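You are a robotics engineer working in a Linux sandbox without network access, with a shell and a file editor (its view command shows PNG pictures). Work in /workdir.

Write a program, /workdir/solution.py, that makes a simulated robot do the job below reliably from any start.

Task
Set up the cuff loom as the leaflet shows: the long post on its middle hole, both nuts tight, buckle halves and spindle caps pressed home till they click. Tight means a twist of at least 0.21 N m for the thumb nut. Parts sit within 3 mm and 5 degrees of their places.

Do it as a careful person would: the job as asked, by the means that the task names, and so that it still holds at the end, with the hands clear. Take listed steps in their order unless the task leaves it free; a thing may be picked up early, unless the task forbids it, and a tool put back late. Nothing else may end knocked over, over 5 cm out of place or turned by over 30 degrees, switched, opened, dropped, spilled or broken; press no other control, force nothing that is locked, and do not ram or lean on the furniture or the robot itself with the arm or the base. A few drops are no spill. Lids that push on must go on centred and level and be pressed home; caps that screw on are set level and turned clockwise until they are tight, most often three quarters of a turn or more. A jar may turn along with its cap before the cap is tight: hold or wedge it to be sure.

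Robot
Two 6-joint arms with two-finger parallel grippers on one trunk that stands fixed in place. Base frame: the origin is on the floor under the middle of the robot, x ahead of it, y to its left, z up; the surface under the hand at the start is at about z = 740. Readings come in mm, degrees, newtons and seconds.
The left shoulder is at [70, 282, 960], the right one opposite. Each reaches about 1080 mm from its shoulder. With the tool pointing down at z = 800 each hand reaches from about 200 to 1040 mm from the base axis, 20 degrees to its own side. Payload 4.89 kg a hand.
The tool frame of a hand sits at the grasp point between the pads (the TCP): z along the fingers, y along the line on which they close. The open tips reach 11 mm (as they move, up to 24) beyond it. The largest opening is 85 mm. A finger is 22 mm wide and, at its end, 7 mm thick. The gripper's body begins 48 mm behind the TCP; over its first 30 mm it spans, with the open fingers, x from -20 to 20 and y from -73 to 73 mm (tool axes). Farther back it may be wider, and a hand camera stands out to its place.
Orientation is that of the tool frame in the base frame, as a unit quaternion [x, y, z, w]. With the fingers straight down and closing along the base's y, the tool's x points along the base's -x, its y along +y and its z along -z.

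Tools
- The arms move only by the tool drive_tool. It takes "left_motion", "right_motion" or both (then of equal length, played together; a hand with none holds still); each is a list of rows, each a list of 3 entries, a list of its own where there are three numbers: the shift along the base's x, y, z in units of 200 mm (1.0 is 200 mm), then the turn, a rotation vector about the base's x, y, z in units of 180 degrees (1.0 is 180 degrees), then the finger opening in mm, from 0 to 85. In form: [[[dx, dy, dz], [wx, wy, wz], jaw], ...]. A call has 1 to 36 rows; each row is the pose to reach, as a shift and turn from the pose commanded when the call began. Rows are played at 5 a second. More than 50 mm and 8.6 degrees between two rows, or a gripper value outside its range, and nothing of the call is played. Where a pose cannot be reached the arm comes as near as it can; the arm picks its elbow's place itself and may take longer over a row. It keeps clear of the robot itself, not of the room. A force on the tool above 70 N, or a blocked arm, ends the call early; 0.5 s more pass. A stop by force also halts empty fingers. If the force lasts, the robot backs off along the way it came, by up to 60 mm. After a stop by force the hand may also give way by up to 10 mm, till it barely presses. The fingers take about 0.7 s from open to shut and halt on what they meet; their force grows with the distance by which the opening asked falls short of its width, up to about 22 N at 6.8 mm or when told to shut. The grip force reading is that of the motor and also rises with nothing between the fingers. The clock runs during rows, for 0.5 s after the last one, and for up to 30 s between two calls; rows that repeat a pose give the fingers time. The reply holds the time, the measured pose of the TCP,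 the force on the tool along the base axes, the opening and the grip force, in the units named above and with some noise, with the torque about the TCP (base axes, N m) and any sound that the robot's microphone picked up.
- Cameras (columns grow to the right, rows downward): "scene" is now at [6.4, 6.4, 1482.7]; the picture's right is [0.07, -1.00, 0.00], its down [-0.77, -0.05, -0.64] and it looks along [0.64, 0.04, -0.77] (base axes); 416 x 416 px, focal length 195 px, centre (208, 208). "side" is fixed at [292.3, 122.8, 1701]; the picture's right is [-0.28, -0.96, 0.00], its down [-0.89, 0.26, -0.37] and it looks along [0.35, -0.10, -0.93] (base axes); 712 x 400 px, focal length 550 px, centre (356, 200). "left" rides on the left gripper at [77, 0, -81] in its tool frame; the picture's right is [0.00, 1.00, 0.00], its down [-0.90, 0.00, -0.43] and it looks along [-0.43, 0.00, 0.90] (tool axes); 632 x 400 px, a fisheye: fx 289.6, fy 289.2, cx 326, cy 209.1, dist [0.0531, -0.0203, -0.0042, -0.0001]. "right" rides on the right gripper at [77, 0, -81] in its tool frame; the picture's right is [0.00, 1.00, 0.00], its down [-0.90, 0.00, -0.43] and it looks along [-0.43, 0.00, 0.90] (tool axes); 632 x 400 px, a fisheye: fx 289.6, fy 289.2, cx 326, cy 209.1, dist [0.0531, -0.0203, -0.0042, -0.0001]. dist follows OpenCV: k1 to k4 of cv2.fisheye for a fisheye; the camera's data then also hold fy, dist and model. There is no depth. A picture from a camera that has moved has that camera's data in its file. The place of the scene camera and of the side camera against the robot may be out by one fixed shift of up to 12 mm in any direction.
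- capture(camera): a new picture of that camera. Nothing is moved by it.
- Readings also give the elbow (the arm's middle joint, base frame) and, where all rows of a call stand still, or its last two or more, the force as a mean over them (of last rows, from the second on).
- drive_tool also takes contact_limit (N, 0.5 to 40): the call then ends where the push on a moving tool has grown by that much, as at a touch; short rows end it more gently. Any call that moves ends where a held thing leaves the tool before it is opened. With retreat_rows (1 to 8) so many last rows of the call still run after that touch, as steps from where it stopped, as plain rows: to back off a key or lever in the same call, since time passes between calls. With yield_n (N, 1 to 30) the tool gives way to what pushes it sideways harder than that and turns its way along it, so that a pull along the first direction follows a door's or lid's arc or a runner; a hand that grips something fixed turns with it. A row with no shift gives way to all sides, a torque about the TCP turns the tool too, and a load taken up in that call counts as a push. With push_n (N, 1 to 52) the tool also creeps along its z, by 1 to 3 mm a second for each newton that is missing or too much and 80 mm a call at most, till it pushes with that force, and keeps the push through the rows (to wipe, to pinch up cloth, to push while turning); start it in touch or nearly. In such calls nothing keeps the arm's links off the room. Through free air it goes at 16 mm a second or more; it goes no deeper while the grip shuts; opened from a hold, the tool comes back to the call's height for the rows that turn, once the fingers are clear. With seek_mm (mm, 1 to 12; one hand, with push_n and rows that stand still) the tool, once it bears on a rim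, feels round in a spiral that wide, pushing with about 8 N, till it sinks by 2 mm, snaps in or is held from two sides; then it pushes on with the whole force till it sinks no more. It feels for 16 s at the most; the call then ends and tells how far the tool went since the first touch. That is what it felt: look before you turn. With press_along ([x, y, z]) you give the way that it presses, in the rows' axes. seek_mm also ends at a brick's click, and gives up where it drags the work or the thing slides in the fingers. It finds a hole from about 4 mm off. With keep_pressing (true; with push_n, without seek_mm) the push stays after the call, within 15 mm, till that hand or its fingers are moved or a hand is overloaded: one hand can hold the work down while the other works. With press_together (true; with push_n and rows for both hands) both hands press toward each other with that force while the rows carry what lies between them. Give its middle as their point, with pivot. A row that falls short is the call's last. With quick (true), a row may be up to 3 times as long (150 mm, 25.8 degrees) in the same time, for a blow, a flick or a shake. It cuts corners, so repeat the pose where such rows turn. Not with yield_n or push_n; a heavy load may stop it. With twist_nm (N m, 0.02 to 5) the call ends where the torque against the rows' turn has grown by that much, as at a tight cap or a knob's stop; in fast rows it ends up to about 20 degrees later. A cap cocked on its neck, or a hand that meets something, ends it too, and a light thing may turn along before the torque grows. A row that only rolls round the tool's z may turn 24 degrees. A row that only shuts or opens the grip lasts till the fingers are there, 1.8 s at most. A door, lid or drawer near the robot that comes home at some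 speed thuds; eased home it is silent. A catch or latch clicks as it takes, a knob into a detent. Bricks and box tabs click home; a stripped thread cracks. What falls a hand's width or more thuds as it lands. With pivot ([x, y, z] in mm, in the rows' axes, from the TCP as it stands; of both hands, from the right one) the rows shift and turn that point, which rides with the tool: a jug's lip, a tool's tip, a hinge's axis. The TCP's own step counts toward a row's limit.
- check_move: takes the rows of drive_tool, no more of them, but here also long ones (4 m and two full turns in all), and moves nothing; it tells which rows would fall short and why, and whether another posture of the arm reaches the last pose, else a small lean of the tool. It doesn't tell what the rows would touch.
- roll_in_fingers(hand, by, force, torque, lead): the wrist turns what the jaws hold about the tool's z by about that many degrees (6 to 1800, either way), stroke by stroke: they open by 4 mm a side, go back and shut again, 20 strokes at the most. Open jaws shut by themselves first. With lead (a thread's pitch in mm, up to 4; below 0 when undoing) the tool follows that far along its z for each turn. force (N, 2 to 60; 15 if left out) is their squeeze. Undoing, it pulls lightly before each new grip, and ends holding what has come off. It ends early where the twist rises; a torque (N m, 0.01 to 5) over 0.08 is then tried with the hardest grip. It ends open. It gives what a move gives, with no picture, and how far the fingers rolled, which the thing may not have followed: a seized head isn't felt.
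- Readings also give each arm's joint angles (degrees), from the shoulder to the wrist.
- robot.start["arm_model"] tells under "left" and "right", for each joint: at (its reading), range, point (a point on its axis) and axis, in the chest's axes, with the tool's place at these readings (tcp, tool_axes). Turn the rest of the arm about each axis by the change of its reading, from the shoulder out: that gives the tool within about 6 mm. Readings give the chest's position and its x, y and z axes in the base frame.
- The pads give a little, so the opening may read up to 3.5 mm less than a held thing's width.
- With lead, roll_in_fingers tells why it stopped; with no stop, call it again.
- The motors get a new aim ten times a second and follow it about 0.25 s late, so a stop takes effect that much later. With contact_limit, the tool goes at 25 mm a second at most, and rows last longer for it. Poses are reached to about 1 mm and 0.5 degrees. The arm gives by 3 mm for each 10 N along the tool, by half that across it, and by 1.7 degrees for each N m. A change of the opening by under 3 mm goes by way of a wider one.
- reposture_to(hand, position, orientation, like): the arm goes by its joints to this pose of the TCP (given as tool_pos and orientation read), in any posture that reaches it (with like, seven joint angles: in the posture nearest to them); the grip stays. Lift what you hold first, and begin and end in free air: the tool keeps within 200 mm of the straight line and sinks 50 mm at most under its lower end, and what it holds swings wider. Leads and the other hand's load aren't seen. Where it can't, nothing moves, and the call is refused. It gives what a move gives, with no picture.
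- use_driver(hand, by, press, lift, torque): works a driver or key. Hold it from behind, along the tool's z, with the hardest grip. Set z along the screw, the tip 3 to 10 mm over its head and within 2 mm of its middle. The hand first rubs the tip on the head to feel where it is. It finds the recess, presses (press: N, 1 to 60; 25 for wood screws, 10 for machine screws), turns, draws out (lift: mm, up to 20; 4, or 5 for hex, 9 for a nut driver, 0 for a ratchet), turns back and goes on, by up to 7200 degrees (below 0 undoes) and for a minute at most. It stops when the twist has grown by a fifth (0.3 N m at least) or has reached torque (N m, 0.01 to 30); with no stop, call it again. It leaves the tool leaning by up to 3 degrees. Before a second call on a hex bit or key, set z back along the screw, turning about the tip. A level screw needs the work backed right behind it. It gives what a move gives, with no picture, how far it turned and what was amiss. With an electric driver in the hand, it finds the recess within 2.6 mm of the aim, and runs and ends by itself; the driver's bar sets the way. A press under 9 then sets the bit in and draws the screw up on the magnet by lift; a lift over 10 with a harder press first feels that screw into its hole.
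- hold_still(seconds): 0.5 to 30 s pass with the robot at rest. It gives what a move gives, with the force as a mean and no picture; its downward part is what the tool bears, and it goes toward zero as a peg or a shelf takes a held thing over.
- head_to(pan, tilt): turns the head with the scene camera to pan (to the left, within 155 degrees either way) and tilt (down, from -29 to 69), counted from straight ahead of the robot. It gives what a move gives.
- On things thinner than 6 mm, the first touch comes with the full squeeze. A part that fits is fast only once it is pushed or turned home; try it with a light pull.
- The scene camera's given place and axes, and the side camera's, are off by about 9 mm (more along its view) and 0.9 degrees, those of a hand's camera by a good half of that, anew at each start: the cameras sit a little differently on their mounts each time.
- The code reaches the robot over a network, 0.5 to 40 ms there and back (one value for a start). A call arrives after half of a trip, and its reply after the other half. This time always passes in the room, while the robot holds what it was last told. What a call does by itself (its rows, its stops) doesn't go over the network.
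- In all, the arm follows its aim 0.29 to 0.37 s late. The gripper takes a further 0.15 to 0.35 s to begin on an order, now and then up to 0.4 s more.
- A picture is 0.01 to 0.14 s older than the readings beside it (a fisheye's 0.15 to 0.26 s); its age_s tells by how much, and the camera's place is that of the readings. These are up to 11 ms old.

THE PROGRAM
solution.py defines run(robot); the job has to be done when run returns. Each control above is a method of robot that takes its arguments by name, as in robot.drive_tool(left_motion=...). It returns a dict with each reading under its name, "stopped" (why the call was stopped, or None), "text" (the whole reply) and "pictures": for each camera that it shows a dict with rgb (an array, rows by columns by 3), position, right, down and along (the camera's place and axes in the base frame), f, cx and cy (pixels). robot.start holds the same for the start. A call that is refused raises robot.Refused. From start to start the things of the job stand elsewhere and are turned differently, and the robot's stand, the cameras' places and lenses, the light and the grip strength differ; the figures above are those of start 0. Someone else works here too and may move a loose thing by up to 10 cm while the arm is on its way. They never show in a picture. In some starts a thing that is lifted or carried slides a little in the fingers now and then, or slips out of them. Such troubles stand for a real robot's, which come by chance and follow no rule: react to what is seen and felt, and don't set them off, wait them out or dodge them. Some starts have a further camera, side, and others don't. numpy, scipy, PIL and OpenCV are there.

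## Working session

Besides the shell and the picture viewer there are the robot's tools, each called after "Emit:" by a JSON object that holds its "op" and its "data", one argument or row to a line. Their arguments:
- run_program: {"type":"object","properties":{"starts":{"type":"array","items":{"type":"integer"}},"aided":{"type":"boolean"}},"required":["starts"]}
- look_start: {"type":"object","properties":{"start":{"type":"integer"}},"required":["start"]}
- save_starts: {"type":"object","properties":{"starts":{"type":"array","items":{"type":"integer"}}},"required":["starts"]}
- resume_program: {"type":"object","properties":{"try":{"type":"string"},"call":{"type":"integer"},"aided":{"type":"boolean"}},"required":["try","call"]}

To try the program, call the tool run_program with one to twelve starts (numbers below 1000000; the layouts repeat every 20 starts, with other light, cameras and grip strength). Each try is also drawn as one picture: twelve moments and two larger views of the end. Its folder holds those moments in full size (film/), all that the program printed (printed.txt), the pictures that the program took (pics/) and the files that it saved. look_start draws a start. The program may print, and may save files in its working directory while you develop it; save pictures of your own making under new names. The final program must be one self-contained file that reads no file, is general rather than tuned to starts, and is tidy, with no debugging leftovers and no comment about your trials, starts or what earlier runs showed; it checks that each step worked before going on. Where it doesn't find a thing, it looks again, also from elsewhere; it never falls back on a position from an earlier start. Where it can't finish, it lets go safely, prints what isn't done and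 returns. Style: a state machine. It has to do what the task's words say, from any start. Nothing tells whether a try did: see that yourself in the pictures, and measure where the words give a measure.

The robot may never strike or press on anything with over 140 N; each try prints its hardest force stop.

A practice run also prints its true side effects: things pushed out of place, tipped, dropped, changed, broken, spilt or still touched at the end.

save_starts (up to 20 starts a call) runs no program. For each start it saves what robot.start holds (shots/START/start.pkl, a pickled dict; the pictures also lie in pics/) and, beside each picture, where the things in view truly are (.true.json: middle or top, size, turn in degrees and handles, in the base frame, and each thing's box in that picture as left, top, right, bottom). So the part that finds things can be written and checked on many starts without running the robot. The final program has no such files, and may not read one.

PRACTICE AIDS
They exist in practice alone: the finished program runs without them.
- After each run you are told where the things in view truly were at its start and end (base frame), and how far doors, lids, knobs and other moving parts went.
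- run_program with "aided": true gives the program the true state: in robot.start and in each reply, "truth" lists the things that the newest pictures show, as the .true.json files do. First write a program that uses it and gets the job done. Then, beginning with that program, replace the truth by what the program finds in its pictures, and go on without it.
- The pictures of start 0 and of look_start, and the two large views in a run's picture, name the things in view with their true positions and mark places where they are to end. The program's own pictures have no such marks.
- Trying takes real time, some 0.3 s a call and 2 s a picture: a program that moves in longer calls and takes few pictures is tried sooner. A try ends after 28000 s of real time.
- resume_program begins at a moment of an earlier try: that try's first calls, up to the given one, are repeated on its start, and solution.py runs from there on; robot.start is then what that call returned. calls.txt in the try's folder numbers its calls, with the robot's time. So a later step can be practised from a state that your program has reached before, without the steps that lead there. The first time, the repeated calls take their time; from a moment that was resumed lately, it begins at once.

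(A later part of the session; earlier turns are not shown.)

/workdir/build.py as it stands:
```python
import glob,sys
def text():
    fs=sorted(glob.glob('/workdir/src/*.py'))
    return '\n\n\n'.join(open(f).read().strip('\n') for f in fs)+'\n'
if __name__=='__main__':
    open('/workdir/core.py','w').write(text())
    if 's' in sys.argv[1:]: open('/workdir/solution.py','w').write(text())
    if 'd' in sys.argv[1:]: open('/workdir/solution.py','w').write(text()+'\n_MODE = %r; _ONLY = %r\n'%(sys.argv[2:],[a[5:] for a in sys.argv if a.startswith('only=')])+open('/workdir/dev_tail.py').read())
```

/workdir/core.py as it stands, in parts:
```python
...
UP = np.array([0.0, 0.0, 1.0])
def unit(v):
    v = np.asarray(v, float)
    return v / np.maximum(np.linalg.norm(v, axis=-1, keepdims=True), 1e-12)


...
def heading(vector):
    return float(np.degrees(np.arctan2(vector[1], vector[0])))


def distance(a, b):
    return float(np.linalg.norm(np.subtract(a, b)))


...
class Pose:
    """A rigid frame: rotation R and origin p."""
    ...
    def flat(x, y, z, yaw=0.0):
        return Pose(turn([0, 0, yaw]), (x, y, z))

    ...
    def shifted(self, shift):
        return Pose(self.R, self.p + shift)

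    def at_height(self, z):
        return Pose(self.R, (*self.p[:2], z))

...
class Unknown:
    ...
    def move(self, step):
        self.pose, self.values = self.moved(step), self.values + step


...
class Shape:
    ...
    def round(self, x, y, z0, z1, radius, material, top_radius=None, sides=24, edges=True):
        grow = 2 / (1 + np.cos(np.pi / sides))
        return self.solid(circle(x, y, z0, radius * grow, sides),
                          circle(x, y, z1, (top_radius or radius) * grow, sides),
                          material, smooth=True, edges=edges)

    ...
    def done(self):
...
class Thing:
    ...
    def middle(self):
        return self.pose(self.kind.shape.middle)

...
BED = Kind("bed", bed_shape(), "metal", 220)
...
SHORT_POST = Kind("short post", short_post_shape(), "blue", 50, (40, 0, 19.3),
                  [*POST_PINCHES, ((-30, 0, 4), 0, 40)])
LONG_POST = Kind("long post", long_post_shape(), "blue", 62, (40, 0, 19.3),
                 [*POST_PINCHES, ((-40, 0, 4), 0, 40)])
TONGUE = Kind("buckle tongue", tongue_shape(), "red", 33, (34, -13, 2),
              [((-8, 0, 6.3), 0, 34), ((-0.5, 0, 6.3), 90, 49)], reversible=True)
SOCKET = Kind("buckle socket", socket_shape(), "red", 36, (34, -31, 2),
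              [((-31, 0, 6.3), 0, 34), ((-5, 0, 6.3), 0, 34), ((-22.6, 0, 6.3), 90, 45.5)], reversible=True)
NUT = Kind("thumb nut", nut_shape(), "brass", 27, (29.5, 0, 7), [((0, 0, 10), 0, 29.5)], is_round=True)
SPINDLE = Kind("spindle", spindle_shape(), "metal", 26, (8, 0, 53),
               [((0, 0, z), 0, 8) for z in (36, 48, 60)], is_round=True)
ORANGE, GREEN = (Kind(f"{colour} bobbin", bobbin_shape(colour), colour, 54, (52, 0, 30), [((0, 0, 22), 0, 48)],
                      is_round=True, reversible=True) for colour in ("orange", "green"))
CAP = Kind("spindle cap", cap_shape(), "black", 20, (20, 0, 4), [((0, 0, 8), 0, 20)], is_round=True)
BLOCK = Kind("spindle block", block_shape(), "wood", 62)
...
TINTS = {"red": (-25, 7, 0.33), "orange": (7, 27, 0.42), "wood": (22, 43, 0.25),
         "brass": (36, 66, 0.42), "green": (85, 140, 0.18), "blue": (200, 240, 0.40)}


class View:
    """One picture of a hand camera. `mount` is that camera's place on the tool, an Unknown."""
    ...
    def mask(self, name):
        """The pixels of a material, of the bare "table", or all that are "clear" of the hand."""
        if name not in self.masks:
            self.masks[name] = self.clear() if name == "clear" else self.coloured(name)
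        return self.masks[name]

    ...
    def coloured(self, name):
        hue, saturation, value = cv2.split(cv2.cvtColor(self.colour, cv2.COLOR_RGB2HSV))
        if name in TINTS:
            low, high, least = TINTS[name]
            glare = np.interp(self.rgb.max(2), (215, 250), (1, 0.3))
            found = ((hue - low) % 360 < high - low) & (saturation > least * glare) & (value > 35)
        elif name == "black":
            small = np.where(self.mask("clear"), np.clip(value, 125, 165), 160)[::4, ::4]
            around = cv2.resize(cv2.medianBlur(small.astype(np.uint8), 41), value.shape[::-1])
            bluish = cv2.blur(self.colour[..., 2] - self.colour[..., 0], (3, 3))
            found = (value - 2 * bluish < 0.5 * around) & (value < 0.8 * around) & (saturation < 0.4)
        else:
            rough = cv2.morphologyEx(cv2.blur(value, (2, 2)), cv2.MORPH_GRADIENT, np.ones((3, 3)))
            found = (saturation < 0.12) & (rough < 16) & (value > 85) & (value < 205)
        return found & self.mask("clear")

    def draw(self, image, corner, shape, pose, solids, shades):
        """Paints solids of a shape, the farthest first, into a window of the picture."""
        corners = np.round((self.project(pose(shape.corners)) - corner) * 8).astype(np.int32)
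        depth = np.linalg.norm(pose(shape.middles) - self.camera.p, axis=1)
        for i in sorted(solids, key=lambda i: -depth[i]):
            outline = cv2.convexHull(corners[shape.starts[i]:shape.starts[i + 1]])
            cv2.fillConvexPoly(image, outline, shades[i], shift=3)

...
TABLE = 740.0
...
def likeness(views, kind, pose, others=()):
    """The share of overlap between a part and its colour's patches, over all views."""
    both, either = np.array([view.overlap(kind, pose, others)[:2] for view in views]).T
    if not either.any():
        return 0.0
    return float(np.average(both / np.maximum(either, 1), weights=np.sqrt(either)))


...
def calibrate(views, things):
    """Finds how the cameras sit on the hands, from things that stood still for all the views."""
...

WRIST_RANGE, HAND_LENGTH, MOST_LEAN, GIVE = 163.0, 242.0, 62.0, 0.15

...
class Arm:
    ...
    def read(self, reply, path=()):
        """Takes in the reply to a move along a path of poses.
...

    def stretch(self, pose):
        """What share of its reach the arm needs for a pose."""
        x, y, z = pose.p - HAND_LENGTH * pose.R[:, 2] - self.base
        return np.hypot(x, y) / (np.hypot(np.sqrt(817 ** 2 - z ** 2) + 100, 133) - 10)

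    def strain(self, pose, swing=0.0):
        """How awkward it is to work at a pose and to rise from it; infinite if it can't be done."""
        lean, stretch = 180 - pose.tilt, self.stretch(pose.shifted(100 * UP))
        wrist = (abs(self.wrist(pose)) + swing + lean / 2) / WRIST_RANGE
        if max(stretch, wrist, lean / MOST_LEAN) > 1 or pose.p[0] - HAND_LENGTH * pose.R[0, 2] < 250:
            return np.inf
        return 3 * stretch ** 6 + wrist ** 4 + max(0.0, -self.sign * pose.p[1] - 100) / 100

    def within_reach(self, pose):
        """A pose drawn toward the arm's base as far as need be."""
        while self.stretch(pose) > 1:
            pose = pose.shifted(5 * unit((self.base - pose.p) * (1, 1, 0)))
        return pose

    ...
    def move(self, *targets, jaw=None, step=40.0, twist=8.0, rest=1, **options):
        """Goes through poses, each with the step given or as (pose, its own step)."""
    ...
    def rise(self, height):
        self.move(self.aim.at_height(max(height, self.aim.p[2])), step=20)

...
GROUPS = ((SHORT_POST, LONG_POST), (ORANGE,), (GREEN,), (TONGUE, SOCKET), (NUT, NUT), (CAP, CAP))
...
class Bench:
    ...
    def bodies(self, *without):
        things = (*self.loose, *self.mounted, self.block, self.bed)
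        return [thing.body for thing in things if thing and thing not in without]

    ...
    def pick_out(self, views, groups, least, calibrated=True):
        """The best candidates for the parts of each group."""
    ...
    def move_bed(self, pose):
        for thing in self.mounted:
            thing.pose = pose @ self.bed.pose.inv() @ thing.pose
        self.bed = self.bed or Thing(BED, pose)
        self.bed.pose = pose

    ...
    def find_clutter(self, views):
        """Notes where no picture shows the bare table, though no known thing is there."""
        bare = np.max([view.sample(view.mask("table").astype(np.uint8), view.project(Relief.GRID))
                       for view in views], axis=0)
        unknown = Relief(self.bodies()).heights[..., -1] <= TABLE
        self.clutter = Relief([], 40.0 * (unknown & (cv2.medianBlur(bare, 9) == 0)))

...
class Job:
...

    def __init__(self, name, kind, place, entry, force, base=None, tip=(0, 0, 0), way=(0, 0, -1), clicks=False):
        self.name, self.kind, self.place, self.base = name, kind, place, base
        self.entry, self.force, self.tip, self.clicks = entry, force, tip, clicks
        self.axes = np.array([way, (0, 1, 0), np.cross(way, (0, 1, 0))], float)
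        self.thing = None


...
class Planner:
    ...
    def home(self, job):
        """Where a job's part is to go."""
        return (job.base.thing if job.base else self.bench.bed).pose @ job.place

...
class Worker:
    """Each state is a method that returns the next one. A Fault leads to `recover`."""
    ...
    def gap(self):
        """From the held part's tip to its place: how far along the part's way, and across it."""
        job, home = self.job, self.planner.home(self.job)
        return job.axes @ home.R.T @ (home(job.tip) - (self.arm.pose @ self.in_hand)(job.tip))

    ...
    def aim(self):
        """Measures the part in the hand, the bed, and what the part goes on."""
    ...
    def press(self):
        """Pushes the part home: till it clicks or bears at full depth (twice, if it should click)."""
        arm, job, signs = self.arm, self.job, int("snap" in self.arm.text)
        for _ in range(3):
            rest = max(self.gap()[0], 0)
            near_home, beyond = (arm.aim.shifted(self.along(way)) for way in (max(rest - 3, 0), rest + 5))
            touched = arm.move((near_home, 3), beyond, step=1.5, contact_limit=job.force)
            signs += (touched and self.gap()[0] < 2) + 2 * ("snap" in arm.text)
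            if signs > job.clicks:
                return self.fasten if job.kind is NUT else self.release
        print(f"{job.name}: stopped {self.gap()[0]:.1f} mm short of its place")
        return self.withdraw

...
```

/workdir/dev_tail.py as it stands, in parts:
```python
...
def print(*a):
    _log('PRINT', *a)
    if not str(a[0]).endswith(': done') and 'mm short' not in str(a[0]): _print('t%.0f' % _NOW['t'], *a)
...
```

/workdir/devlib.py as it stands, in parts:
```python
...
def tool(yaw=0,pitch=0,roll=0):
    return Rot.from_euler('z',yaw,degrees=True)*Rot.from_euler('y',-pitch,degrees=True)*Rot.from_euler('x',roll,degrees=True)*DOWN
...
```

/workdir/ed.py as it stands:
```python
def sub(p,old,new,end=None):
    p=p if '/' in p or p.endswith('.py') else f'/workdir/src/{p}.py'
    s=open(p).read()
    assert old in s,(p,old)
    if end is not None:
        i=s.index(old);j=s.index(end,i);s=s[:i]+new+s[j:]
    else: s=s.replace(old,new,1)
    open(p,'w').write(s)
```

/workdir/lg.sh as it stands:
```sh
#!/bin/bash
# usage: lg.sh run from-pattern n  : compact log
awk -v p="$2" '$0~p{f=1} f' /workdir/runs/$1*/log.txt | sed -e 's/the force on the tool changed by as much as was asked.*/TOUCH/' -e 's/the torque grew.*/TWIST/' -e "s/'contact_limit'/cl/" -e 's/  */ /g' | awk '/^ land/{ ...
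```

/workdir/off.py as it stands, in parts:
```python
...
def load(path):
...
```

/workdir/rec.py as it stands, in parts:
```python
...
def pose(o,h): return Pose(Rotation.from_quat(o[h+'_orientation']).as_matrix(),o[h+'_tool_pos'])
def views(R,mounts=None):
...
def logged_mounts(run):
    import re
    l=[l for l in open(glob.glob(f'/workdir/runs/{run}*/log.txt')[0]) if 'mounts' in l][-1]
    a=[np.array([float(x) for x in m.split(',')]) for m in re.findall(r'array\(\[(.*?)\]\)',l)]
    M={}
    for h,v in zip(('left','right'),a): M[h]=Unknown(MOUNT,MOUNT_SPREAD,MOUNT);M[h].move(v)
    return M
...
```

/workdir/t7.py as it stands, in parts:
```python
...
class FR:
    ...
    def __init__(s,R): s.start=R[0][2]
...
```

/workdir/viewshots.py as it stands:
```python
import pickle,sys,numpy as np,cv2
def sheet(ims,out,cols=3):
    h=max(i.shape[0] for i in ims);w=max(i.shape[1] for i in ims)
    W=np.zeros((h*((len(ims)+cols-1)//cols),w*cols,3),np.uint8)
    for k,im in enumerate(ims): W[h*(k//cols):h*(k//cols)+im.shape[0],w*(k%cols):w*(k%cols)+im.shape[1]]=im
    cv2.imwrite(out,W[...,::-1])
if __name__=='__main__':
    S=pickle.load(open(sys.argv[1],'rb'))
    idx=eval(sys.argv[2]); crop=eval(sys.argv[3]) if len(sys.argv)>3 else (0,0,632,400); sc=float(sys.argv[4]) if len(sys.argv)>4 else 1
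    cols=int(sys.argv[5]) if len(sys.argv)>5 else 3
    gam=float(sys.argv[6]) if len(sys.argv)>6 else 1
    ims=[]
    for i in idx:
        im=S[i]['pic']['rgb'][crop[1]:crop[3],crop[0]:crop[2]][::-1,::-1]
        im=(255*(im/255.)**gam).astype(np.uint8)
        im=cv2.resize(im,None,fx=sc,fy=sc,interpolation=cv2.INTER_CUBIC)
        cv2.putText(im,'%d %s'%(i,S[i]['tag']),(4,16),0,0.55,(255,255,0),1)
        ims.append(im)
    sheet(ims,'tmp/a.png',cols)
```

```bash
cd /workdir; cat > t12.py <<'EOF'
from t7 import *
ims=[]
for run in ('019_start49','019_start52'):
  R=load(run);w=Worker(FR(R));M={a.side:a.mount for a in w.arms};V,_=views(R,M)
  vs=[V[k] for k in ('left','right',1,2,3,4)]
  an=w.bench.pick_out(vs,GROUPS[:4],0.62,calibrated=False);print([(t.kind.name,t.middle) for t in an])
  calibrate(vs+[V[k] for k in range(5,11)],an)
  for k in range(5,11):
    v=V[k];t=min(an,key=lambda t:distance(t.middle[:2],v.tool.p[:2]));l=likeness([v],t.kind,t.pose);print(k,t.kind.name,round(l,2))
    if l<0.75 and len(ims)<4:
        a=draw(v,[t.body],crop=(t.middle,150),text=k)
        rgb=v.rgb;v.rgb=np.dstack([v.mask(t.kind.material)*255,v.mask('clear')*80,v.mask('table')*120]).astype(np.uint8)
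        ims.append(np.vstack([a,draw(v,crop=(t.middle,150))]));v.rgb=rgb
cv2.imwrite('tmp/a.png',np.hstack(ims)[...,::-1])
EOF
python3 t12.py
```

```text
[('long post', array([764.73, 199.34, 770.55])), ('short post', array([ 727.8 , -110.11,  770.55])), ('orange bobbin', array([ 795.85, -121.06,  762.  ])), ('green bobbin', array([ 446.52, -159.81,  762.  ])), ('buckle socket', array([699.28, 319.46, 746.3 ])), ('buckle tongue', array([ 623.13, -273.39,  746.3 ]))]
5 green bobbin 0.94
6 green bobbin 0.95
7 green bobbin 0.95
8 long post 0.87
9 long post 0.16
10 long post 0.29
[('long post', array([731.56, 174.58, 770.55])), ('short post', array([ 717.62, -146.92,  770.55])), ('orange bobbin', array([810.79, 218.86, 762.  ])), ('green bobbin', array([ 701.97, -224.25,  762.  ])), ('buckle socket', array([568.49, 364.43, 746.3 ])), ('buckle tongue', array([ 622.93, -260.39,  746.3 ]))]
5 short post 0.74
6 short post 0.04
7 short post 0.0
8 orange bobbin 0.96
9 long post 0.86
10 long post 0.92
```

View /workdir/tmp/a.png

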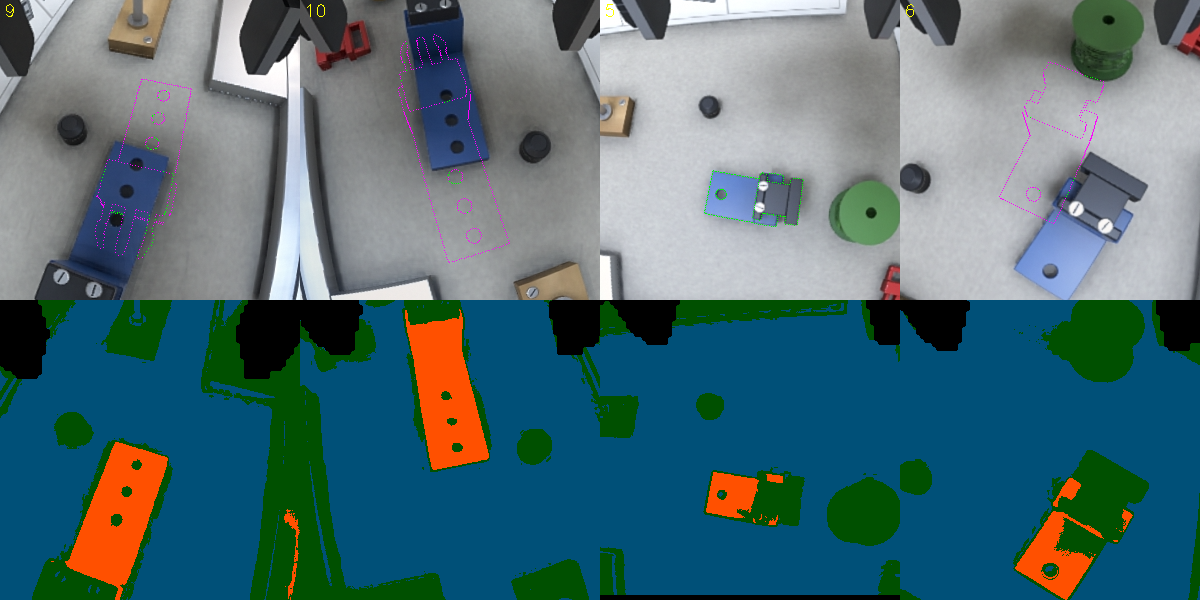

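```bash
cd /workdir && ./lg.sh 019_start48 'STATE search short' 14 260 | grep -v "^ #.* [lr] t"; echo ......; ./lg.sh 019_start48 'STATE search nut of the long' 64 200 | sed -e 's/Tz [-0-9.]*//' 
```

```text
STATE search short post t127
 #37 capture pic 12
 #39 capture pic 13
 #41 capture pic 14
 bed share 0.81 [523.45 -50.1 740. ] yaw -89.9 tilt 0.0 moved [0.55 0.04 0. ]
 settle candidates short post merit 0.16 [520.59 90.34 761.98] yaw -90.3 tilt 0.9 moved [-1.89 -0.55 3.98] truth-est [ 9.81 -44.97 -0.53] tilt 91
 settle candidates short post merit 0.01 [ 619.47 -263.18 740.22] yaw -94.8 tilt 0.0 moved [0.03 0.01 0.21] truth-est [-89.87 308.6 21.24] tilt 91
 standing short post 0.45 [537. 68. 771.] t0; short post 0.39 [515. 110. 771.] t0;
 candidates short post 0.45 [537. 68. 771.] t0; short post 0.39 [515. 110. 771.] t0; short post 0.38 [542. 73. 811.] t48; short post 0.01 [ 621. -247. 771.] t0; truth-est [-6.19 -5.57 21.45] tilt 91
STATE search short post t137
......

STATE search nut of the long post t461
 #152 r t464 [ 544.5 -231.1 923.6] yaw 120.2 tilt 0.5 F [0.3 0. 0. ]  w 85.2 j6 66.1   land [ 0.52 -0.54 -1.19]
 #153 capture pic 42
 #154 r t468 [ 559.7 -222.5 924.3] yaw 180.0 tilt 0.1 F [0.2 0.6 0.2]  w 85.2 j6 7.1   land [ 0.68 -0.58 -0.59]
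 #155 capture pic 43
 #156 r t472 [ 543.8 -213.6 924.2] yaw -120.3 tilt 0.2 F [0.4 0.7 0. ]  w 85.2 j6 -51.5   land [-0.08 -0.38 -0.68]
 #157 capture pic 44
 bed share 0.84 [523.09 -50.03 740. ] yaw -90.0 tilt 0.0 moved [-0.11 -0.08 0. ]
 settle candidates thumb nut merit 0.04 [ 523.3 -215.21 772.59] yaw -90.0 tilt 0.0 moved [ 0.18 -0.18 -0.41] truth-est [-108.3 -31.79 -26.09] tilt 90
 settle candidates thumb nut merit 0.01 [ 422.69 -163.17 740.82] yaw 0.0 tilt 0.0 moved [-0.14 0.06 0.82] truth-est [ -7.69 -83.83 5.68] tilt 90
 standing thumb nut 0.60 [ 408. -249. 748.] t0; thumb nut 0.53 [ 647. -548. 748.] t0;
 candidates thumb nut 0.83 [ 415. -247. 752.] t90; thumb nut 0.62 [ 650. -543. 753.] t72; thumb nut 0.04 [ 523. -215. 780.] t0; thumb nut 0.01 [ 423. -163. 748.] t0; truth-est [0.49 0.35 1.55] tilt 90
STATE search nut of the long post t472
 #158 r t486 [ 419.7 -256.3 925.3] yaw 120.1 tilt 0.1 F [ 0.5 -0.3 0.1]  w 85.2 j6 64.6   land [ 0.18 -0.26 0.26]
 #159 capture pic 45
 #160 r t490 [ 434.8 -247.7 924.6] yaw 179.9 tilt 0.4 F [-0.7 0.6 -0.4]  w 85.2 j6 5.8   land [ 0.23 -0.29 -0.36]
 #161 capture pic 46
 #162 r t493 [ 419. -238.4 925.3] yaw -119.9 tilt 0.1 F [0. 0.3 0.3]  w 85.2 j6 -52.7   land [-0.43 0.25 0.27]
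 #163 capture pic 47
 bed share 0.84 [522.67 -50.1 740. ] yaw -90.1 tilt 0.0 moved [-0.42 -0.07 0. ]
 settle candidates thumb nut merit 0.05 [ 522.7 -214.75 775.2 ] yaw -90.1 tilt 0.1 moved [0.33 0.35 2.2 ] truth-est [-107.72 -32.25 -28.7 ] tilt 90
 settle candidates thumb nut merit 0.01 [ 422.65 -163.37 738.95] yaw -0.0 tilt 0.0 moved [-0.19 -0.15 -1.05] truth-est [ -7.64 -83.63 7.55] tilt 90
 standing thumb nut 0.70 [ 643. -530. 747.] t0; thumb nut 0.42 [ 414. -246. 747.] t0;
 candidates thumb nut 0.84 [ 638. -530. 757.] t100; thumb nut 0.76 [ 415. -247. 752.] t96; thumb nut 0.05 [ 523. -215. 783.] t0; thumb nut 0.01 [ 423. -163. 746.] t0; truth-est [-222.73 282.64 -2.63] 
STATE choose nut of the long post t493
STATE locate nut of the long post t493
 taking cost 36.3 right [ 402.36 -249.39 766.77] yaw -170.7 tilt 144.1 w 29.5 45.5 pen 14.2
 #164 r t517 [ 403.3 -250.4 863.6] yaw -170.8 tilt 0.1 F [ 0. 0.2 -0.4]  w 61.3 j6 -3.4   land [ 0.8 -0.85 -1.21]
 #165 capture pic 48
STATE pick nut of the long post t517
 taking cost 36.3 right [ 402.5 -249.22 766.77] yaw -171.0 tilt 144.1 w 29.5 45.5 pen 14.2
 #166 r t524 [ 402.8 -249.9 864.3] yaw -170.9 tilt 31.7 F [ 0.3 -0.8 0.2]  w 45.1 j6 -4.5 | right hand out of reach, approached as far as the arm can: row 5 (row 5: the arm would meet the robo
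PRINT nut of the long post: the right hand can't reach that far
STATE recover nut of the long post t524
 #167 r hold_still t525 [ 402.8 -249.9 864.1] yaw -170.8 tilt 31.7 F [ 0.1 -0.1 0. ]  w 45.1 j6 -4.5 {'seconds': 0.5}
 #168 r t526 [ 402.8 -249.9 864.1] yaw -170.8 tilt 31.7 F [ 0.1 -0.6 -0.3]  w 57.3 j6 -4.5   land [ 0.02 -0.03 -0.02]
 #169 r t527 [ 402.8 -249.8 889.9] yaw -170.8 tilt 31.7 F [ 0.3 -0.4 -0.7]  w 57.3 j6 -4.5   land [ 0.03 0.06 -0.11]
STATE search nut of the long post t527
 #170 r t532 [ 420.1 -255.3 925.2] yaw 120.0 tilt 0.5 F [-0.1 -0.3 0.1]  w 85.0 j6 65.0   land [-0.37 0.43 0.17]
 #171 capture pic 49
 #172 r t536 [ 436.1 -246.8 924.5] yaw 179.8 tilt 0.3 F [-0.2 0.1 -0.4]  w 85.0 j6 6.3   land [ 0.47 0.3 -0.44]
 #173 capture pic 50
 #174 r t539 [ 420.1 -237.9 925.7] yaw -120.0 tilt 0.5 F [-0.2 -1. -1.2]  w 85.0 j6 -52.5   land [-0.38 0.48 0.54]
 #175 capture pic 51
 bed share 0.85 [522.55 -50.16 740. ] yaw -90.0 tilt 0.0 moved [-0.11 -0.06 0. ]
 settle candidates thumb nut merit 0.05 [ 522.95 -215.02 775.52] yaw -90.0 tilt 0.1 moved [0.35 0.15 2.52] truth-est [-107.97 -31.99 -29.02] tilt 90
 settle candidates thumb nut merit 0.79 [ 422.81 -246.11 752.55] yaw 9.3 tilt 95.0 moved [-0.1 -0.17 -0.32] truth-est [-0.44 0.32 2.1 ] tilt 90
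 standing thumb nut 0.69 [ 643. -530. 747.] t0; thumb nut 0.44 [ 416. -246. 747.] t0;
 candidates thumb nut 0.76 [ 415. -247. 752.] t93; thumb nut 0.67 [ 640. -536. 752.] t89; thumb nut 0.05 [ 523. -215. 783.] t0; truth-est [-0.16 0.36 1.64] tilt 90
STATE choose nut of the long post t539
STATE locate nut of the long post t539
 taking cost 42.1 right [ 413.92 -247.57 768.76] yaw -170.6 tilt 157.4 w 29.5 45.5 pen 20.1
 #176 r t560 [ 413.4 -247.2 865.3] yaw -170.8 tilt 0.2 F [-0.5 -0.1 -0.7]  w 61.0 j6 -3.0   land [-0.46 0.31 0.22]
 #177 capture pic 52
STATE pick nut of the long post t560
 taking cost 42.1 right [ 413.8 -247.51 768.76] yaw -171.1 tilt 157.4 w 29.5 45.5 pen 20.1
 #178 r t565 [ 412.9 -247.6 865.2] yaw -171.1 tilt 22.5 F [ 0. -0.1 0.3]  w 45.3 j6 -3.3   land [-0.76 -0.08 0.12]
 #179 r t571 [ 414. -247.9 769. ] yaw -171.1 tilt 22.5 F [-0.2 -0.9 0.5]  w 45.3 j6 -3.4 {cl: 4.0}  land [ 0.16 -0.36 0.22]
 #180 r t572 [ 413.9 -247.9 768.9] yaw -171.1 tilt 22.5 F [-0.4 -0.3 0.1]  w 27.5 j6 -3.4   land [ 0.04 -0.31 0.11]
 #181 r t575 [ 413.9 -247.7 871.6] yaw -171.1 tilt 22.5 F [-0.1 0. -0.2]  w 27.5 j6 -3.4   land [ 0.04 -0.09 0.05]
STATE set_down nut of the long post t575
 #182 r t581 [337.9 9.7 868.4] yaw -80.2 tilt 14.7 F [-0.3 -0.8 -0.5]  w 27.5 j6 -51.4   land [-0.45 0.59 0.9 ]
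 #183 capture pic 53
```

```bash
cd /workdir && f() { sed -e 's/Tz [-0-9.]*//' -e 's/ land \[[^]]*\]//' -e 's/ j6 [-0-9.]*//' ; }; ./lg.sh 019_start48 'STATE set_down nut of the long' 70 330 | f | grep -v -E "capture|bed share|settle cand|standing" | cut -c1-170; echo .....; ./lg.sh 019_start53 'STATE locate long post t2[0-9][0-9]' 24 420 | f | grep -v -E "capture|bed share|settle cand|standing"
```

```text
STATE set_down nut of the long post t575
 #182 r t581 [337.9 9.7 868.4] yaw -80.2 tilt 14.7 F [-0.3 -0.8 -0.5]  w 27.5  
 settle measure_held thumb nut merit 0.90 [338.16 7.96 850.2 ] yaw -80.1 tilt 55.4 moved [-0.25 1.08 -0.03] truth-est [-0.2 -0.87 1.54] tilt 53
 held merit 0.90 change [-1.08 0.06 -0.25] [0. 0. 0.01] truth-est [-0.2 -0.87 1.54] tilt 53
 #184 r t587 [338. 9.7 765.5] yaw -80.2 tilt 14.7 F [-0.9 0.1 1.2]  w 27.5 {cl: 3} | stopped in row 29 (right hand): TOUCH 
 #185 r t589 [338. 9.8 765.6] yaw -80.3 tilt 15.1 F [0. 0.6 0.4]  w 51.7  
 #186 r t592 [338.2 9.4 891.8] yaw -80.3 tilt 15.0 F [-0.7 -0.2 0. ]  w 51.7  
STATE search nut of the long post t592
 #187 r t598 [344.5 -6.4 925.4] yaw 120.2 tilt 0.1 F [ 0.7 -0.5 0.1]  w 85.5  
 #189 r t602 [360. 2.4 925. ] yaw 179.8 tilt 0.1 F [-1. 0.1 0.1]  w 85.5  
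 #191 r t605 [345.4 10.2 925.2] yaw -120.1 tilt 0.2 F [ 0.2 0.4 -0.2]  w 85.5  
 candidates thumb nut 0.83 [338. 11. 748.] t0; thumb nut 0.47 [ 639. -534. 747.] t0; thumb nut 0.06 [ 521. -215. 778.] t0; truth-est [-0.17 0.13 -0.5 ] tilt 0
STATE choose nut of the long post t605
STATE locate nut of the long post t605
 taking cost 1.5 right [338.17 10.87 770.77] yaw -169.1 tilt 180.0 w 29.5 45.5 pen 0.0
 #193 r t610 [337.6 10.3 865.9] yaw -169.3 tilt 0.1 F [-0.1 0.2 -0.2]  w 61.2  
STATE pick nut of the long post t610
 taking cost 1.5 right [338.36 10.71 770.77] yaw -170.0 tilt 180.0 w 29.5 45.5 pen 0.0
 #195 r t612 [338.6 10.4 865.9] yaw -169.8 tilt 0.1 F [0.1 1.1 0.3]  w 45.4  
 #196 r t618 [338.8 11.1 770.2] yaw -169.8 tilt 0.1 F [ 0.3 1.3 -1.2]  w 45.4 {cl: 4.0} 
 #197 r t620 [338.7 11.1 770.1] yaw -169.8 tilt 0.1 F [ 1.1 -0.1 0.2]  w 27.8  
 #198 r t622 [340. 11.5 870.8] yaw -169.8 tilt 0.0 F [-0.8 -0.5 -0.3]  w 27.8  
STATE carry nut of the long post t622
 #199 r t628 [ 522.6 -168.9 869.3] yaw -90.1 tilt 0.3 F [ 0. -0.1 -0.5]  w 27.8  
STATE aim nut of the long post t628
 settle measure_held thumb nut merit 0.90 [ 522.78 -169.78 839.34] yaw 89.9 tilt 0.3 moved [ 0.01 -0.42 0.14] truth-est [0.26 0.77 0.16] tilt 0
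 held merit 0.90 change [ 0.42 -0.01 -0.14] [ 0. 0. -0.] truth-est [0.26 0.77 0.16] tilt 0
STATE approach nut of the long post t628
 #201 r t629 [ 523.5 -213.7 868.9] yaw -89.6 tilt 0.2 F [-0.4 0.1 -0.7]  w 27.8   gap [65.94 -0.16 0.68]
 #202 r t632 [ 523.4 -214.9 815.7] yaw -89.6 tilt 0.2 F [-0.8 0.3 -1.2]  w 27.8 {cl: 4.0}  gap [12.74 -0.06 -0.52]
STATE feel nut of the long post t632
 #203 r t635 [ 523.1 -214.2 805.8] yaw -89.6 tilt 0.2 F [-1. -0.7 -0.6]  w 27.8 {cl: 4.0}  gap [2.84 0.24 0.18]
STATE press nut of the long post t635
 #204 r t636 [ 522.7 -214.4 805.1] yaw -89.6 tilt 0.2 F [ 0.6 -1. 0.4]  w 27.8 {cl: 6} | stopped in row 3 (right hand): TOUCH  gap [ 2.14 0.64 -0.01]
 #205 r t638 [ 522.7 -214.4 805.1] yaw -89.6 tilt 0.2 F [-0.1 1.1 0.3]  w 27.8 {cl: 6} | stopped in row 5 (right hand): TOUCH  gap [ 2.14 0.64 -0.01]
 #206 r t639 [ 522.7 -214.4 805.1] yaw -89.6 tilt 0.2 F [ 1.5 -0.1 0.9]  w 27.8 {cl: 6} | stopped in row 5 (right hand): TOUCH  gap [ 2.14 0.64 -0.01]
PRINT nut of the long post: stopped 2.1 mm short of its place
STATE withdraw nut of the long post t639
 #207 r t641 [ 522.8 -214.6 816.8] yaw -89.6 tilt 0.1 F [ 0.3 -0.3 -0.3]  w 27.8   gap [13.84 0.5 -0.17]
 #208 r t642 [ 522.9 -214.7 869.6] yaw -89.6 tilt 0.2 F [ 0.1 0.6 -0.5]  w 27.8   gap [66.64 0.44 -0.31]
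STATE carry nut of the long post t642
 #209 r t645 [ 522.2 -169.5 868.6] yaw -89.6 tilt 0.5 F [ 0.1 -0.3 -0.3]  w 27.8  
STATE aim nut of the long post t645
 settle measure_held thumb nut merit 0.89 [ 522.3 -171.42 838.47] yaw 90.4 tilt 0.4 moved [-0.05 -1.25 -0.17] truth-est [-0.27 1.46 -1.97] tilt 0
 held merit 0.89 change [1.25 0.06 0.16] [ 0. 0. -0.] truth-est [-0.27 1.46 -1.97] tilt 0
STATE approach nut of the long post t645
 #211 r t646 [ 523. -212.2 869.3] yaw -90.0 tilt 0.3 F [ 0.1 -0.3 -0.7]  w 27.8   gap [66.18 -0.18 0.84]
 #212 r t650 [ 523.4 -212.4 815. ] yaw -90.0 tilt 0.3 F [-0.3 0.3 -1.1]  w 27.8 {cl: 4.0}  gap [11.88 -0.58 0.64]
STATE feel nut of the long post t650
 #213 r t652 [ 522.4 -214.1 805.2] yaw -90.0 tilt 0.2 F [-0.3 -2.6 -0.5]  w 27.8 {cl: 4.0} | stopped in row 8 (right hand): TOUCH  gap [ 2.08 0.47 -1.1 ]
STATE press nut of the long post t652
 #214 r t654 [ 522.4 -214.1 805.2] yaw -90.0 tilt 0.3 F [ 0.5 -0.8 0.5]  w 27.8 {cl: 6} | stopped in row 5 (right hand): TOUCH  gap [ 2.08 0.39 -1.1 ]
 #215 r t656 [ 522.4 -214.1 805.2] yaw -90.0 tilt 0.3 F [-0.1 -1.3 0.3]  w 27.8 {cl: 6} | stopped in row 5 (right hand): TOUCH  gap [ 2.08 0.39 -1.1 ]
 #216 r t657 [ 522.4 -214.1 805.2] yaw -90.0 tilt 0.3 F [-0.6 0.2 0.3]  w 27.8 {cl: 6} | stopped in row 4 (right hand): TOUCH  gap [ 2.08 0.39 -1.1 ]
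PRINT nut of the long post: stopped 2.1 mm short of its place
STATE withdraw nut of the long post t657
.....

STATE locate long post t259
 taking cost 54.3 left [733.6 185.21 781.07] yaw 168.5 tilt 130.8 w 17 33 pen 12.2
 #81 l t274 [734. 183.1 864.5] yaw 168.6 tilt 0.3 F [-0.1 0.3 -0.1]  w 49.1  
STATE pick long post t274
 taking cost 54.3 left [733.6 185.3 781.07] yaw 168.4 tilt 130.8 w 17 33 pen 12.2
 #83 l t278 [733.9 186. 865. ] yaw 168.8 tilt 45.3 F [-0.3 0. 1. ]  w 33.2 | left hand out of reach, approached as far as the arm can: row 7 (row 7: joint 3 at its end (1 is at the shoulder); short by 1.0 mm and 4.0 degrees) 
PRINT long post: the left hand can't reach that far
STATE recover long post t278
 #84 l hold_still t279 [733.3 186.2 865. ] yaw 168.7 tilt 45.5 F [-0.4 0.5 0.4]  w 33.2 {'seconds': 0.5}
 #85 l t281 [733.3 186.2 865. ] yaw 168.7 tilt 45.5 F [ 0. 0.5 -0.5]  w 45.5  
 #86 l t282 [731.2 187.5 883.8] yaw 168.8 tilt 45.2 F [-0.9 -0.1 0.9]  w 45.5 | left hand out of reach, approached as far as the arm can: row 2 (row 2: joint 3 at its end (1 is at the shoulder); short by 7.0 mm and 0.0 degrees) 
PRINT long post: the left hand can't reach that far
STATE recover long post t282
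 #87 l hold_still t283 [731.2 187.4 883.9] yaw 168.8 tilt 45.2 F [ 0.2 0. -0.3]  w 45.5 {'seconds': 0.5}
 #88 l t284 [731.2 187.4 883.9] yaw 168.8 tilt 45.2 F [-0.8 0.6 0.1]  w 57.3  
 #89 l t285 [730.1 187.3 890.1] yaw 168.8 tilt 45.2 F [-0.6 -0.4 0.2]  w 57.3  
STATE search long post t285
 #90 l t287 [730. 187.3 890.9] yaw 168.8 tilt 45.2 F [0.1 0.4 0.3]  w 85.1 | left hand out of reach, approached as far as the arm can: row 1 (row 1: joint 3 at its end (1 is at the shoulder); short by 26.0 mm and 0.0 degrees) 
PRINT long post: the left hand can't reach that far
STATE recover long post t287
 #91 l hold_still t288 [730. 187.3 890.9] yaw 168.8 tilt 45.2 F [ 0.2 -0.4 -0.1]  w 85.1 {'seconds': 0.5}
 #92 l t289 [730. 187.3 890.9] yaw 168.8 tilt 45.2 F [-0.3 0.4 0.3]  w 85.1  
```

```bash
cd /workdir && cat > t16.py <<'EOF'
from rec import *
rows=[]
for run in ('019_start53','019_start48'):
  R=load(run)
  for n,kw,o in R:
    for h,s in (('left',1),('right',-1)):
        if h+'_tool_pos' in o: rows.append((pose(o,h),s,o[h+'_joint angles'],o[h+'_elbow'],[l for l in o['text'].split('\n') if l.startswith(h+' hand out')]))
print({k:[(j['range']) for j in v['joints']] if 'joints' in v else v for k,v in R[0][2]['arm_model'].items()} if 0 else str(R[0][2]['arm_model']['left'])[:1500])
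def planar(P,s):
    w=P.p-242*P.R[:,2]-np.array([60,420*s,960]);out=unit(w*(1,1,0));sn,cs=unit([P.R[:,2]@out,-P.R[2,2]])
    return np.hypot(np.sqrt(w[0]**2+w[1]**2-133**2)-100*cs,w[2]-100*sn)
for P,s,j,e,t in rows:
    if t: print(P.p,round(180-P.tilt),j,round(planar(P,s)),t[0][50:160])
A=np.array([(planar(P,s),np.sqrt(425**2+392**2+2*425*392*np.cos(np.radians(j[3]))),180-P.tilt,j[3]) for P,s,j,e,t in rows])
print(np.percentile(A[:,0]-A[:,1],[0,5,50,95,100]),A[:,3].min(),A[:,3].max());print(A[A[:,2]>10][::3])
EOF
python3 t16.py
```

```text
{'at': [13.67, 18.07, 0.0, 79.74, 97.82, 89.99, 13.67], 'range': [[-170.0, 170.0], [-95.0, 112.0], [0.0, 0.0], [2.0, 164.0], [-66.0, 273.0], [-170.0, 170.0], [-175.0, 175.0]], 'point': [[60.0, 420.0, 0.0], [27.4, 285.9, 0.0], [27.4, 285.9, 0.0], [186.5, 382.0, 404.0], [563.8, 290.2, 350.8], [533.8, 166.8, 350.8], [631.0, 143.2, 250.8]], 'axis': [[0.0, 0.0, -1.0], [0.2364, 0.9717, 0.0], [0.0, 0.0, 0.0], [0.2364, 0.9717, 0.0], [-0.2364, -0.9717, 0.0], [0.9717, -0.2364, 0.0002], [-0.0001, 0.0003, 1.0]], 'slides': [False, False, False, False, False, False, False], 'tcp': [631.0, 143.1, 108.7], 'tool_axes': [[-1.0, 0.0, -0.0001], [0.0, 1.0, -0.0003], [0.0001, -0.0003, -1.0]]}
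[733.9 186.  865. ] 45 [9.0, 78.7, 0.0, 2.1, 35.5, 91.8, -1.6] 817 rm can: row 7 (row 7: joint 3 at its end (1 is at the shoulder); short by 1.0 mm and 4.0 degrees)
[731.2 187.5 883.8] 45 [8.9, 77.8, 0.0, 1.1, 33.7, 91.9, -1.6] 817 rm can: row 2 (row 2: joint 3 at its end (1 is at the shoulder); short by 7.0 mm and 0.0 degrees)
[730.  187.3 890.9] 45 [8.9, 77.2, 0.0, 1.1, 33.3, 91.8, -1.6] 817 rm can: row 1 (row 1: joint 3 at its end (1 is at the shoulder); short by 26.0 mm and 0.0 degrees)
[728.7 188.3 901.3] 45 [8.8, 76.2, 0.0, 1.7, 33.0, 91.6, -2.0] 817 rm can: row 1 (row 1: joint 3 at its end (1 is at the shoulder); short by 17.0 mm and 0.0 degrees)
[727.8 189.3 910.2] 45 [8.7, 75.8, 0.0, 1.1, 32.3, 91.6, -2.1] 817 rm can: row 1 (row 1: joint 3 at its end (1 is at the shoulder); short by 11.0 mm and 0.0 degrees)
[ 402.8 -249.9  864.3] 32 [3.9, 0.7, 0.0, 158.9, 191.2, 87.1, -4.5] 153 arm can: row 5 (row 5: the arm would meet the robot's body; short by 0.0 mm and 4.0 degrees)
[-1.89 -0.39  0.21  0.84  5.02] 1.1 158.9
[[612.36 613.23  12.76  82.8 ]
 [604.36 605.17  12.76  84.5 ]
 [816.89 816.86  45.51   2.1 ]
 [816.79 816.96  45.15   1.1 ]
 [817.13 816.96  45.15   1.1 ]
 [816.55 816.91  44.86   1.7 ]
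 [816.82 816.84  44.85   2.3 ]
 [817.14 816.96  44.75   1.1 ]
 [365.53 364.47  15.1  127.2 ]
 [373.76 372.07  15.1  126.  ]
 [692.84 692.7   19.81  64.1 ]
 [551.95 549.87  27.33  95.5 ]
 [502.9  504.79  20.06 103.8 ]
 [501.36 503.11  20.06 104.1 ]
 [542.06 541.39  15.06  97.1 ]
 [541.96 541.39  15.06  97.1 ]
 [476.41 475.77  15.06 108.9 ]
 [497.73 498.05  20.06 105.  ]
 [511.15 511.47  20.06 102.6 ]
 [593.98 593.56  19.95  86.9 ]
 [595.93 595.51  19.95  86.5 ]
 [505.9  502.55  25.58 104.2 ]
 [152.95 153.06  31.69 158.9 ]
 [204.09 203.63  22.54 151.5 ]
 [207.86 207.72  22.54 150.9 ]
 [450.16 448.8   15.08 113.5 ]
 [703.64 704.87  20.04  60.8 ]
 [703.56 704.87  20.04  60.8 ]
 [585.22 586.66  19.92  88.3 ]]
```

```bash
cd /workdir && python3 - <<'EOF'
from ed import sub
sub('e_arm','    def stretch(self, pose):','''    def stretch(self, pose):
        """How far upper arm and forearm are stretched at a pose, as a share of their length."""
        wrist = pose.p - HAND_LENGTH * pose.R[:, 2] - self.base
        sine, cosine = unit([pose.R[:, 2] @ unit(wrist * (1, 1, 0)), -pose.R[2, 2]])
        out = np.sqrt(max(wrist[:2] @ wrist[:2] - WRIST_ASIDE ** 2, 0))
        return np.hypot(out - WRIST_LENGTH * cosine, wrist[2] - WRIST_LENGTH * sine) / ARM_LENGTH

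    def strain(self, pose, swing=0.0):
        """How awkward it is to work at a pose and to rise from it; infinite if it can't be done."""
        lean, stretches = 180 - pose.tilt, [self.stretch(pose.shifted(z * UP)) for z in (0, 100)]
        wrist = (abs(self.wrist(pose)) + swing + lean / 2) / WRIST_RANGE
        if max(*stretches, 0.24 / min(stretches), wrist, lean / MOST_LEAN) > 1 or pose.p[0] < 250:
            return np.inf
        return 3 * max(stretches) ** 6 + wrist ** 4 + max(0.0, -self.sign * pose.p[1] - 100) / 100

''','    def within_reach')
sub('e_arm','WRIST_RANGE, HAND_LENGTH, MOST_LEAN, GIVE = 163.0, 242.0, 62.0, 0.15','''ARM_LENGTH, WRIST_ASIDE, WRIST_LENGTH, HAND_LENGTH = 807.0, 133.0, 100.0, 242.0
WRIST_RANGE, MOST_LEAN, GIVE = 163.0, 62.0, 0.15''')
sub('e_arm','self.move(self.aim.at_height(max(height, self.aim.p[2])), step=20)','self.move(self.within_reach(self.aim.at_height(max(height, self.aim.p[2]))), step=20)')
sub('d_view','glare = np.interp(self.rgb.max(2), (215, 250), (1, 0.3))','glare = GLARE[self.rgb.max(2)]')
sub('d_view','''(200, 240, 0.40)}
''','''(200, 240, 0.40)}
# The share of that saturation which is left at each brightness.
GLARE = np.interp(np.arange(256), (150, 215, 250), (1, 0.8, 0.33))
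''')
sub('g_jobs','''def __init__(self, name, kind, place, entry, force, base=None, tip=(0, 0, 0), way=(0, 0, -1), clicks=False):''','''def __init__(self, name, kind, place, entry, force, base=None, tip=(0, 0, 0), way=(0, 0, -1), clicks=False):''')
sub('g_jobs','        self.thing = None','        self.slack = 4.5 if kind.is_round and not clicks else 2.0\n        self.thing = None')
sub('i_work','self.gap()[0] < 2)','self.gap()[0] < job.slack)')
EOF
python3 build.py; cat > epi.py <<'EOF'
"""Search episodes of recorded runs: bench state, views, truth."""
from t7 import *
import re,os
KINDS={k.name:k for k in (SHORT_POST,LONG_POST,TONGUE,SOCKET,NUT,SPINDLE,ORANGE,GREEN,CAP,BLOCK,BED)}
TN={'buckle tongue':'red buckle tongue','buckle socket':'red buckle socket','spindle':'bobbin spindle'}
def nums(s): return [float(x) for x in re.findall(r'-?\d+\.?\d*',s)]
def episodes(run,only=None,first_only=False):
    R=load(run);V,M=views(R,logged_mounts(run));L=open(glob.glob(f'runs/{run}*/log.txt')[0]).read().split('\n')
    w=Worker(FR(R));b=w.bench;pics=[];job=None;taken=None;n=0;state=None
    for i,l in enumerate(L):
        if l.startswith('STATE'):
            state=l.split()[1];pics=[];name=' '.join(l.split()[2:-1]);job=next((j for j in w.jobs if j.name==name),None)
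            if state=='recover' or state=='set_down': n=0
        elif 'capture pic' in l: pics.append(int(l.split()[-1]))
        elif 'mounts' in l:
            x=nums(l.split('bed')[1]);b.bed=Thing(BED,Pose.flat(*x[:4]));b.loose=[]
            for m in L[i+1:i+14]:
                g=re.match(r'\s+([a-z ]+) \[(.*)',m)
                if g and g[1] in KINDS: b.loose.append(Thing(KINDS[g[1]],Pose.flat(*nums(g[2])[:4])))
            sv=[V[k] for k in pics];sp=[t for t in b.loose if t.kind is SPINDLE]
            b.block=Thing(BLOCK,Pose.flat(*(sp[0].pose.p+sp[1].pose.p)[:2]/2,TABLE,heading(sp[0].pose.p-sp[1].pose.p)))
            b.find_clutter(sv);b.first=(sv,b.bodies())
        elif 'taking cost' in l and state=='pick':
            p=np.array(nums(l.split('[')[1])[:3]);c=[t for t in b.loose if t.kind is job.kind and distance(t.middle[:2],p[:2])<45]
            if c: b.loose.remove(c[0])
        elif 'bed share' in l:
            x=nums(l)
            if x[0]>0.55: b.move_bed(Pose.flat(*x[1:5]))
        elif l.startswith('PRINT') and l.endswith(': done'):
            job.thing=Thing(job.kind,w.planner.home(job));b.mounted.append(job.thing)
        elif l.strip().startswith('candidates'):
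            n+=1
            if only and not any(o in job.name for o in only) or first_only and n>1: continue
            vs=[V[k] for k in pics];known=[t for t in b.loose+b.mounted if t.kind is job.kind]
            tr=[t for v in vs for t in v.truth or [] if t['name']==TN.get(job.kind.name,job.kind.name) and all(distance(t['centre'],k.middle)>9 for k in known)]
            tr=list({tuple(t['centre']):t for t in tr}.values())
            yield dict(run=run,w=w,bench=b,job=job,views=vs,pics=pics,truth=tr,n=n,line=l)
RUNS=['019_start%d'%s for s in range(48,54)]
EOF
cat > t12.py <<'EOF'
from epi import *
ims=[]
for run in RUNS:
    for e in episodes(run,['spindle'],True):
        t=min(e['truth'],key=lambda t:distance(t['centre'][:2],e['views'][1].tool.p[:2])) if 'orange' in e['job'].name else [t for t in e['truth'] if distance(t['centre'],last)>15 or len(e['truth'])==1][0]
        last=t['centre'];print(run,e['pics'],t)
        ims.append(draw(e['views'][1],crop=(t['centre'],75),sc=2,text=run[-2:]+' %d'%e['pics'][1]))
cv2.imwrite('tmp/a.png',np.vstack([np.hstack(ims[i:i+4]) for i in (0,4,8)])[...,::-1])
EOF
python3 t12.py
```

```text
019_start48 [92, 93, 94] {'name': 'bobbin spindle', 'centre': [725.0, -61.0, 757.0], 'size': [18.0, 18.0, 75.0], 'yaw': 121.0, 'tilt': 112, 'foot_top_z': [732.0, 782.0]}
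019_start48 [108, 109, 110] {'name': 'bobbin spindle', 'centre': [583.0, -99.0, 795.0], 'size': [18.0, 18.0, 75.0], 'yaw': 92.0, 'tilt': 0, 'foot_top_z': [758.0, 833.0]}
019_start49 [82, 83, 84] {'name': 'bobbin spindle', 'centre': [746.0, -17.0, 747.0], 'size': [18.0, 18.0, 75.0], 'yaw': -1.0, 'tilt': 95, 'foot_top_z': [731.0, 763.0]}
019_start49 [98, 99, 100] {'name': 'bobbin spindle', 'centre': [715.0, 24.0, 762.0], 'size': [18.0, 18.0, 75.0], 'yaw': 91.0, 'tilt': 90, 'foot_top_z': [749.0, 774.0]}
019_start50 [70, 71, 72] {'name': 'bobbin spindle', 'centre': [516.0, 143.0, 795.0], 'size': [18.0, 18.0, 75.0], 'yaw': 90.0, 'tilt': 0, 'foot_top_z': [758.0, 833.0]}
019_start50 [86, 87, 88] {'name': 'bobbin spindle', 'centre': [709.0, 128.0, 763.0], 'size': [18.0, 18.0, 75.0], 'yaw': -158.0, 'tilt': 96, 'foot_top_z': [747.0, 780.0]}
019_start51 [77, 78, 79] {'name': 'bobbin spindle', 'centre': [835.0, -198.0, 747.0], 'size': [18.0, 18.0, 75.0], 'yaw': 139.0, 'tilt': 95, 'foot_top_z': [731.0, 763.0]}
019_start51 [93, 94, 95] {'name': 'bobbin spindle', 'centre': [713.0, -133.0, 795.0], 'size': [18.0, 18.0, 75.0], 'yaw': 89.0, 'tilt': 0, 'foot_top_z': [758.0, 833.0]}
019_start52 [90, 91, 92] {'name': 'bobbin spindle', 'centre': [674.0, 92.0, 755.0], 'size': [18.0, 18.0, 75.0], 'yaw': 89.0, 'tilt': 74, 'foot_top_z': [734.0, 776.0]}
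019_start52 [106, 107, 108] {'name': 'bobbin spindle', 'centre': [842.0, 24.0, 757.0], 'size': [18.0, 18.0, 75.0], 'yaw': 81.0, 'tilt': 111, 'foot_top_z': [731.0, 782.0]}
019_start53 [73, 74, 75] {'name': 'bobbin spindle', 'centre': [567.0, 15.0, 767.0], 'size': [18.0, 18.0, 75.0], 'yaw': 66.0, 'tilt': 90, 'foot_top_z': [754.0, 780.0]}
019_start53 [89, 90, 91] {'name': 'bobbin spindle', 'centre': [576.0, -97.0, 766.0], 'size': [18.0, 18.0, 75.0], 'yaw': 95.0, 'tilt': 89, 'foot_top_z': [753.0, 780.0]}
```

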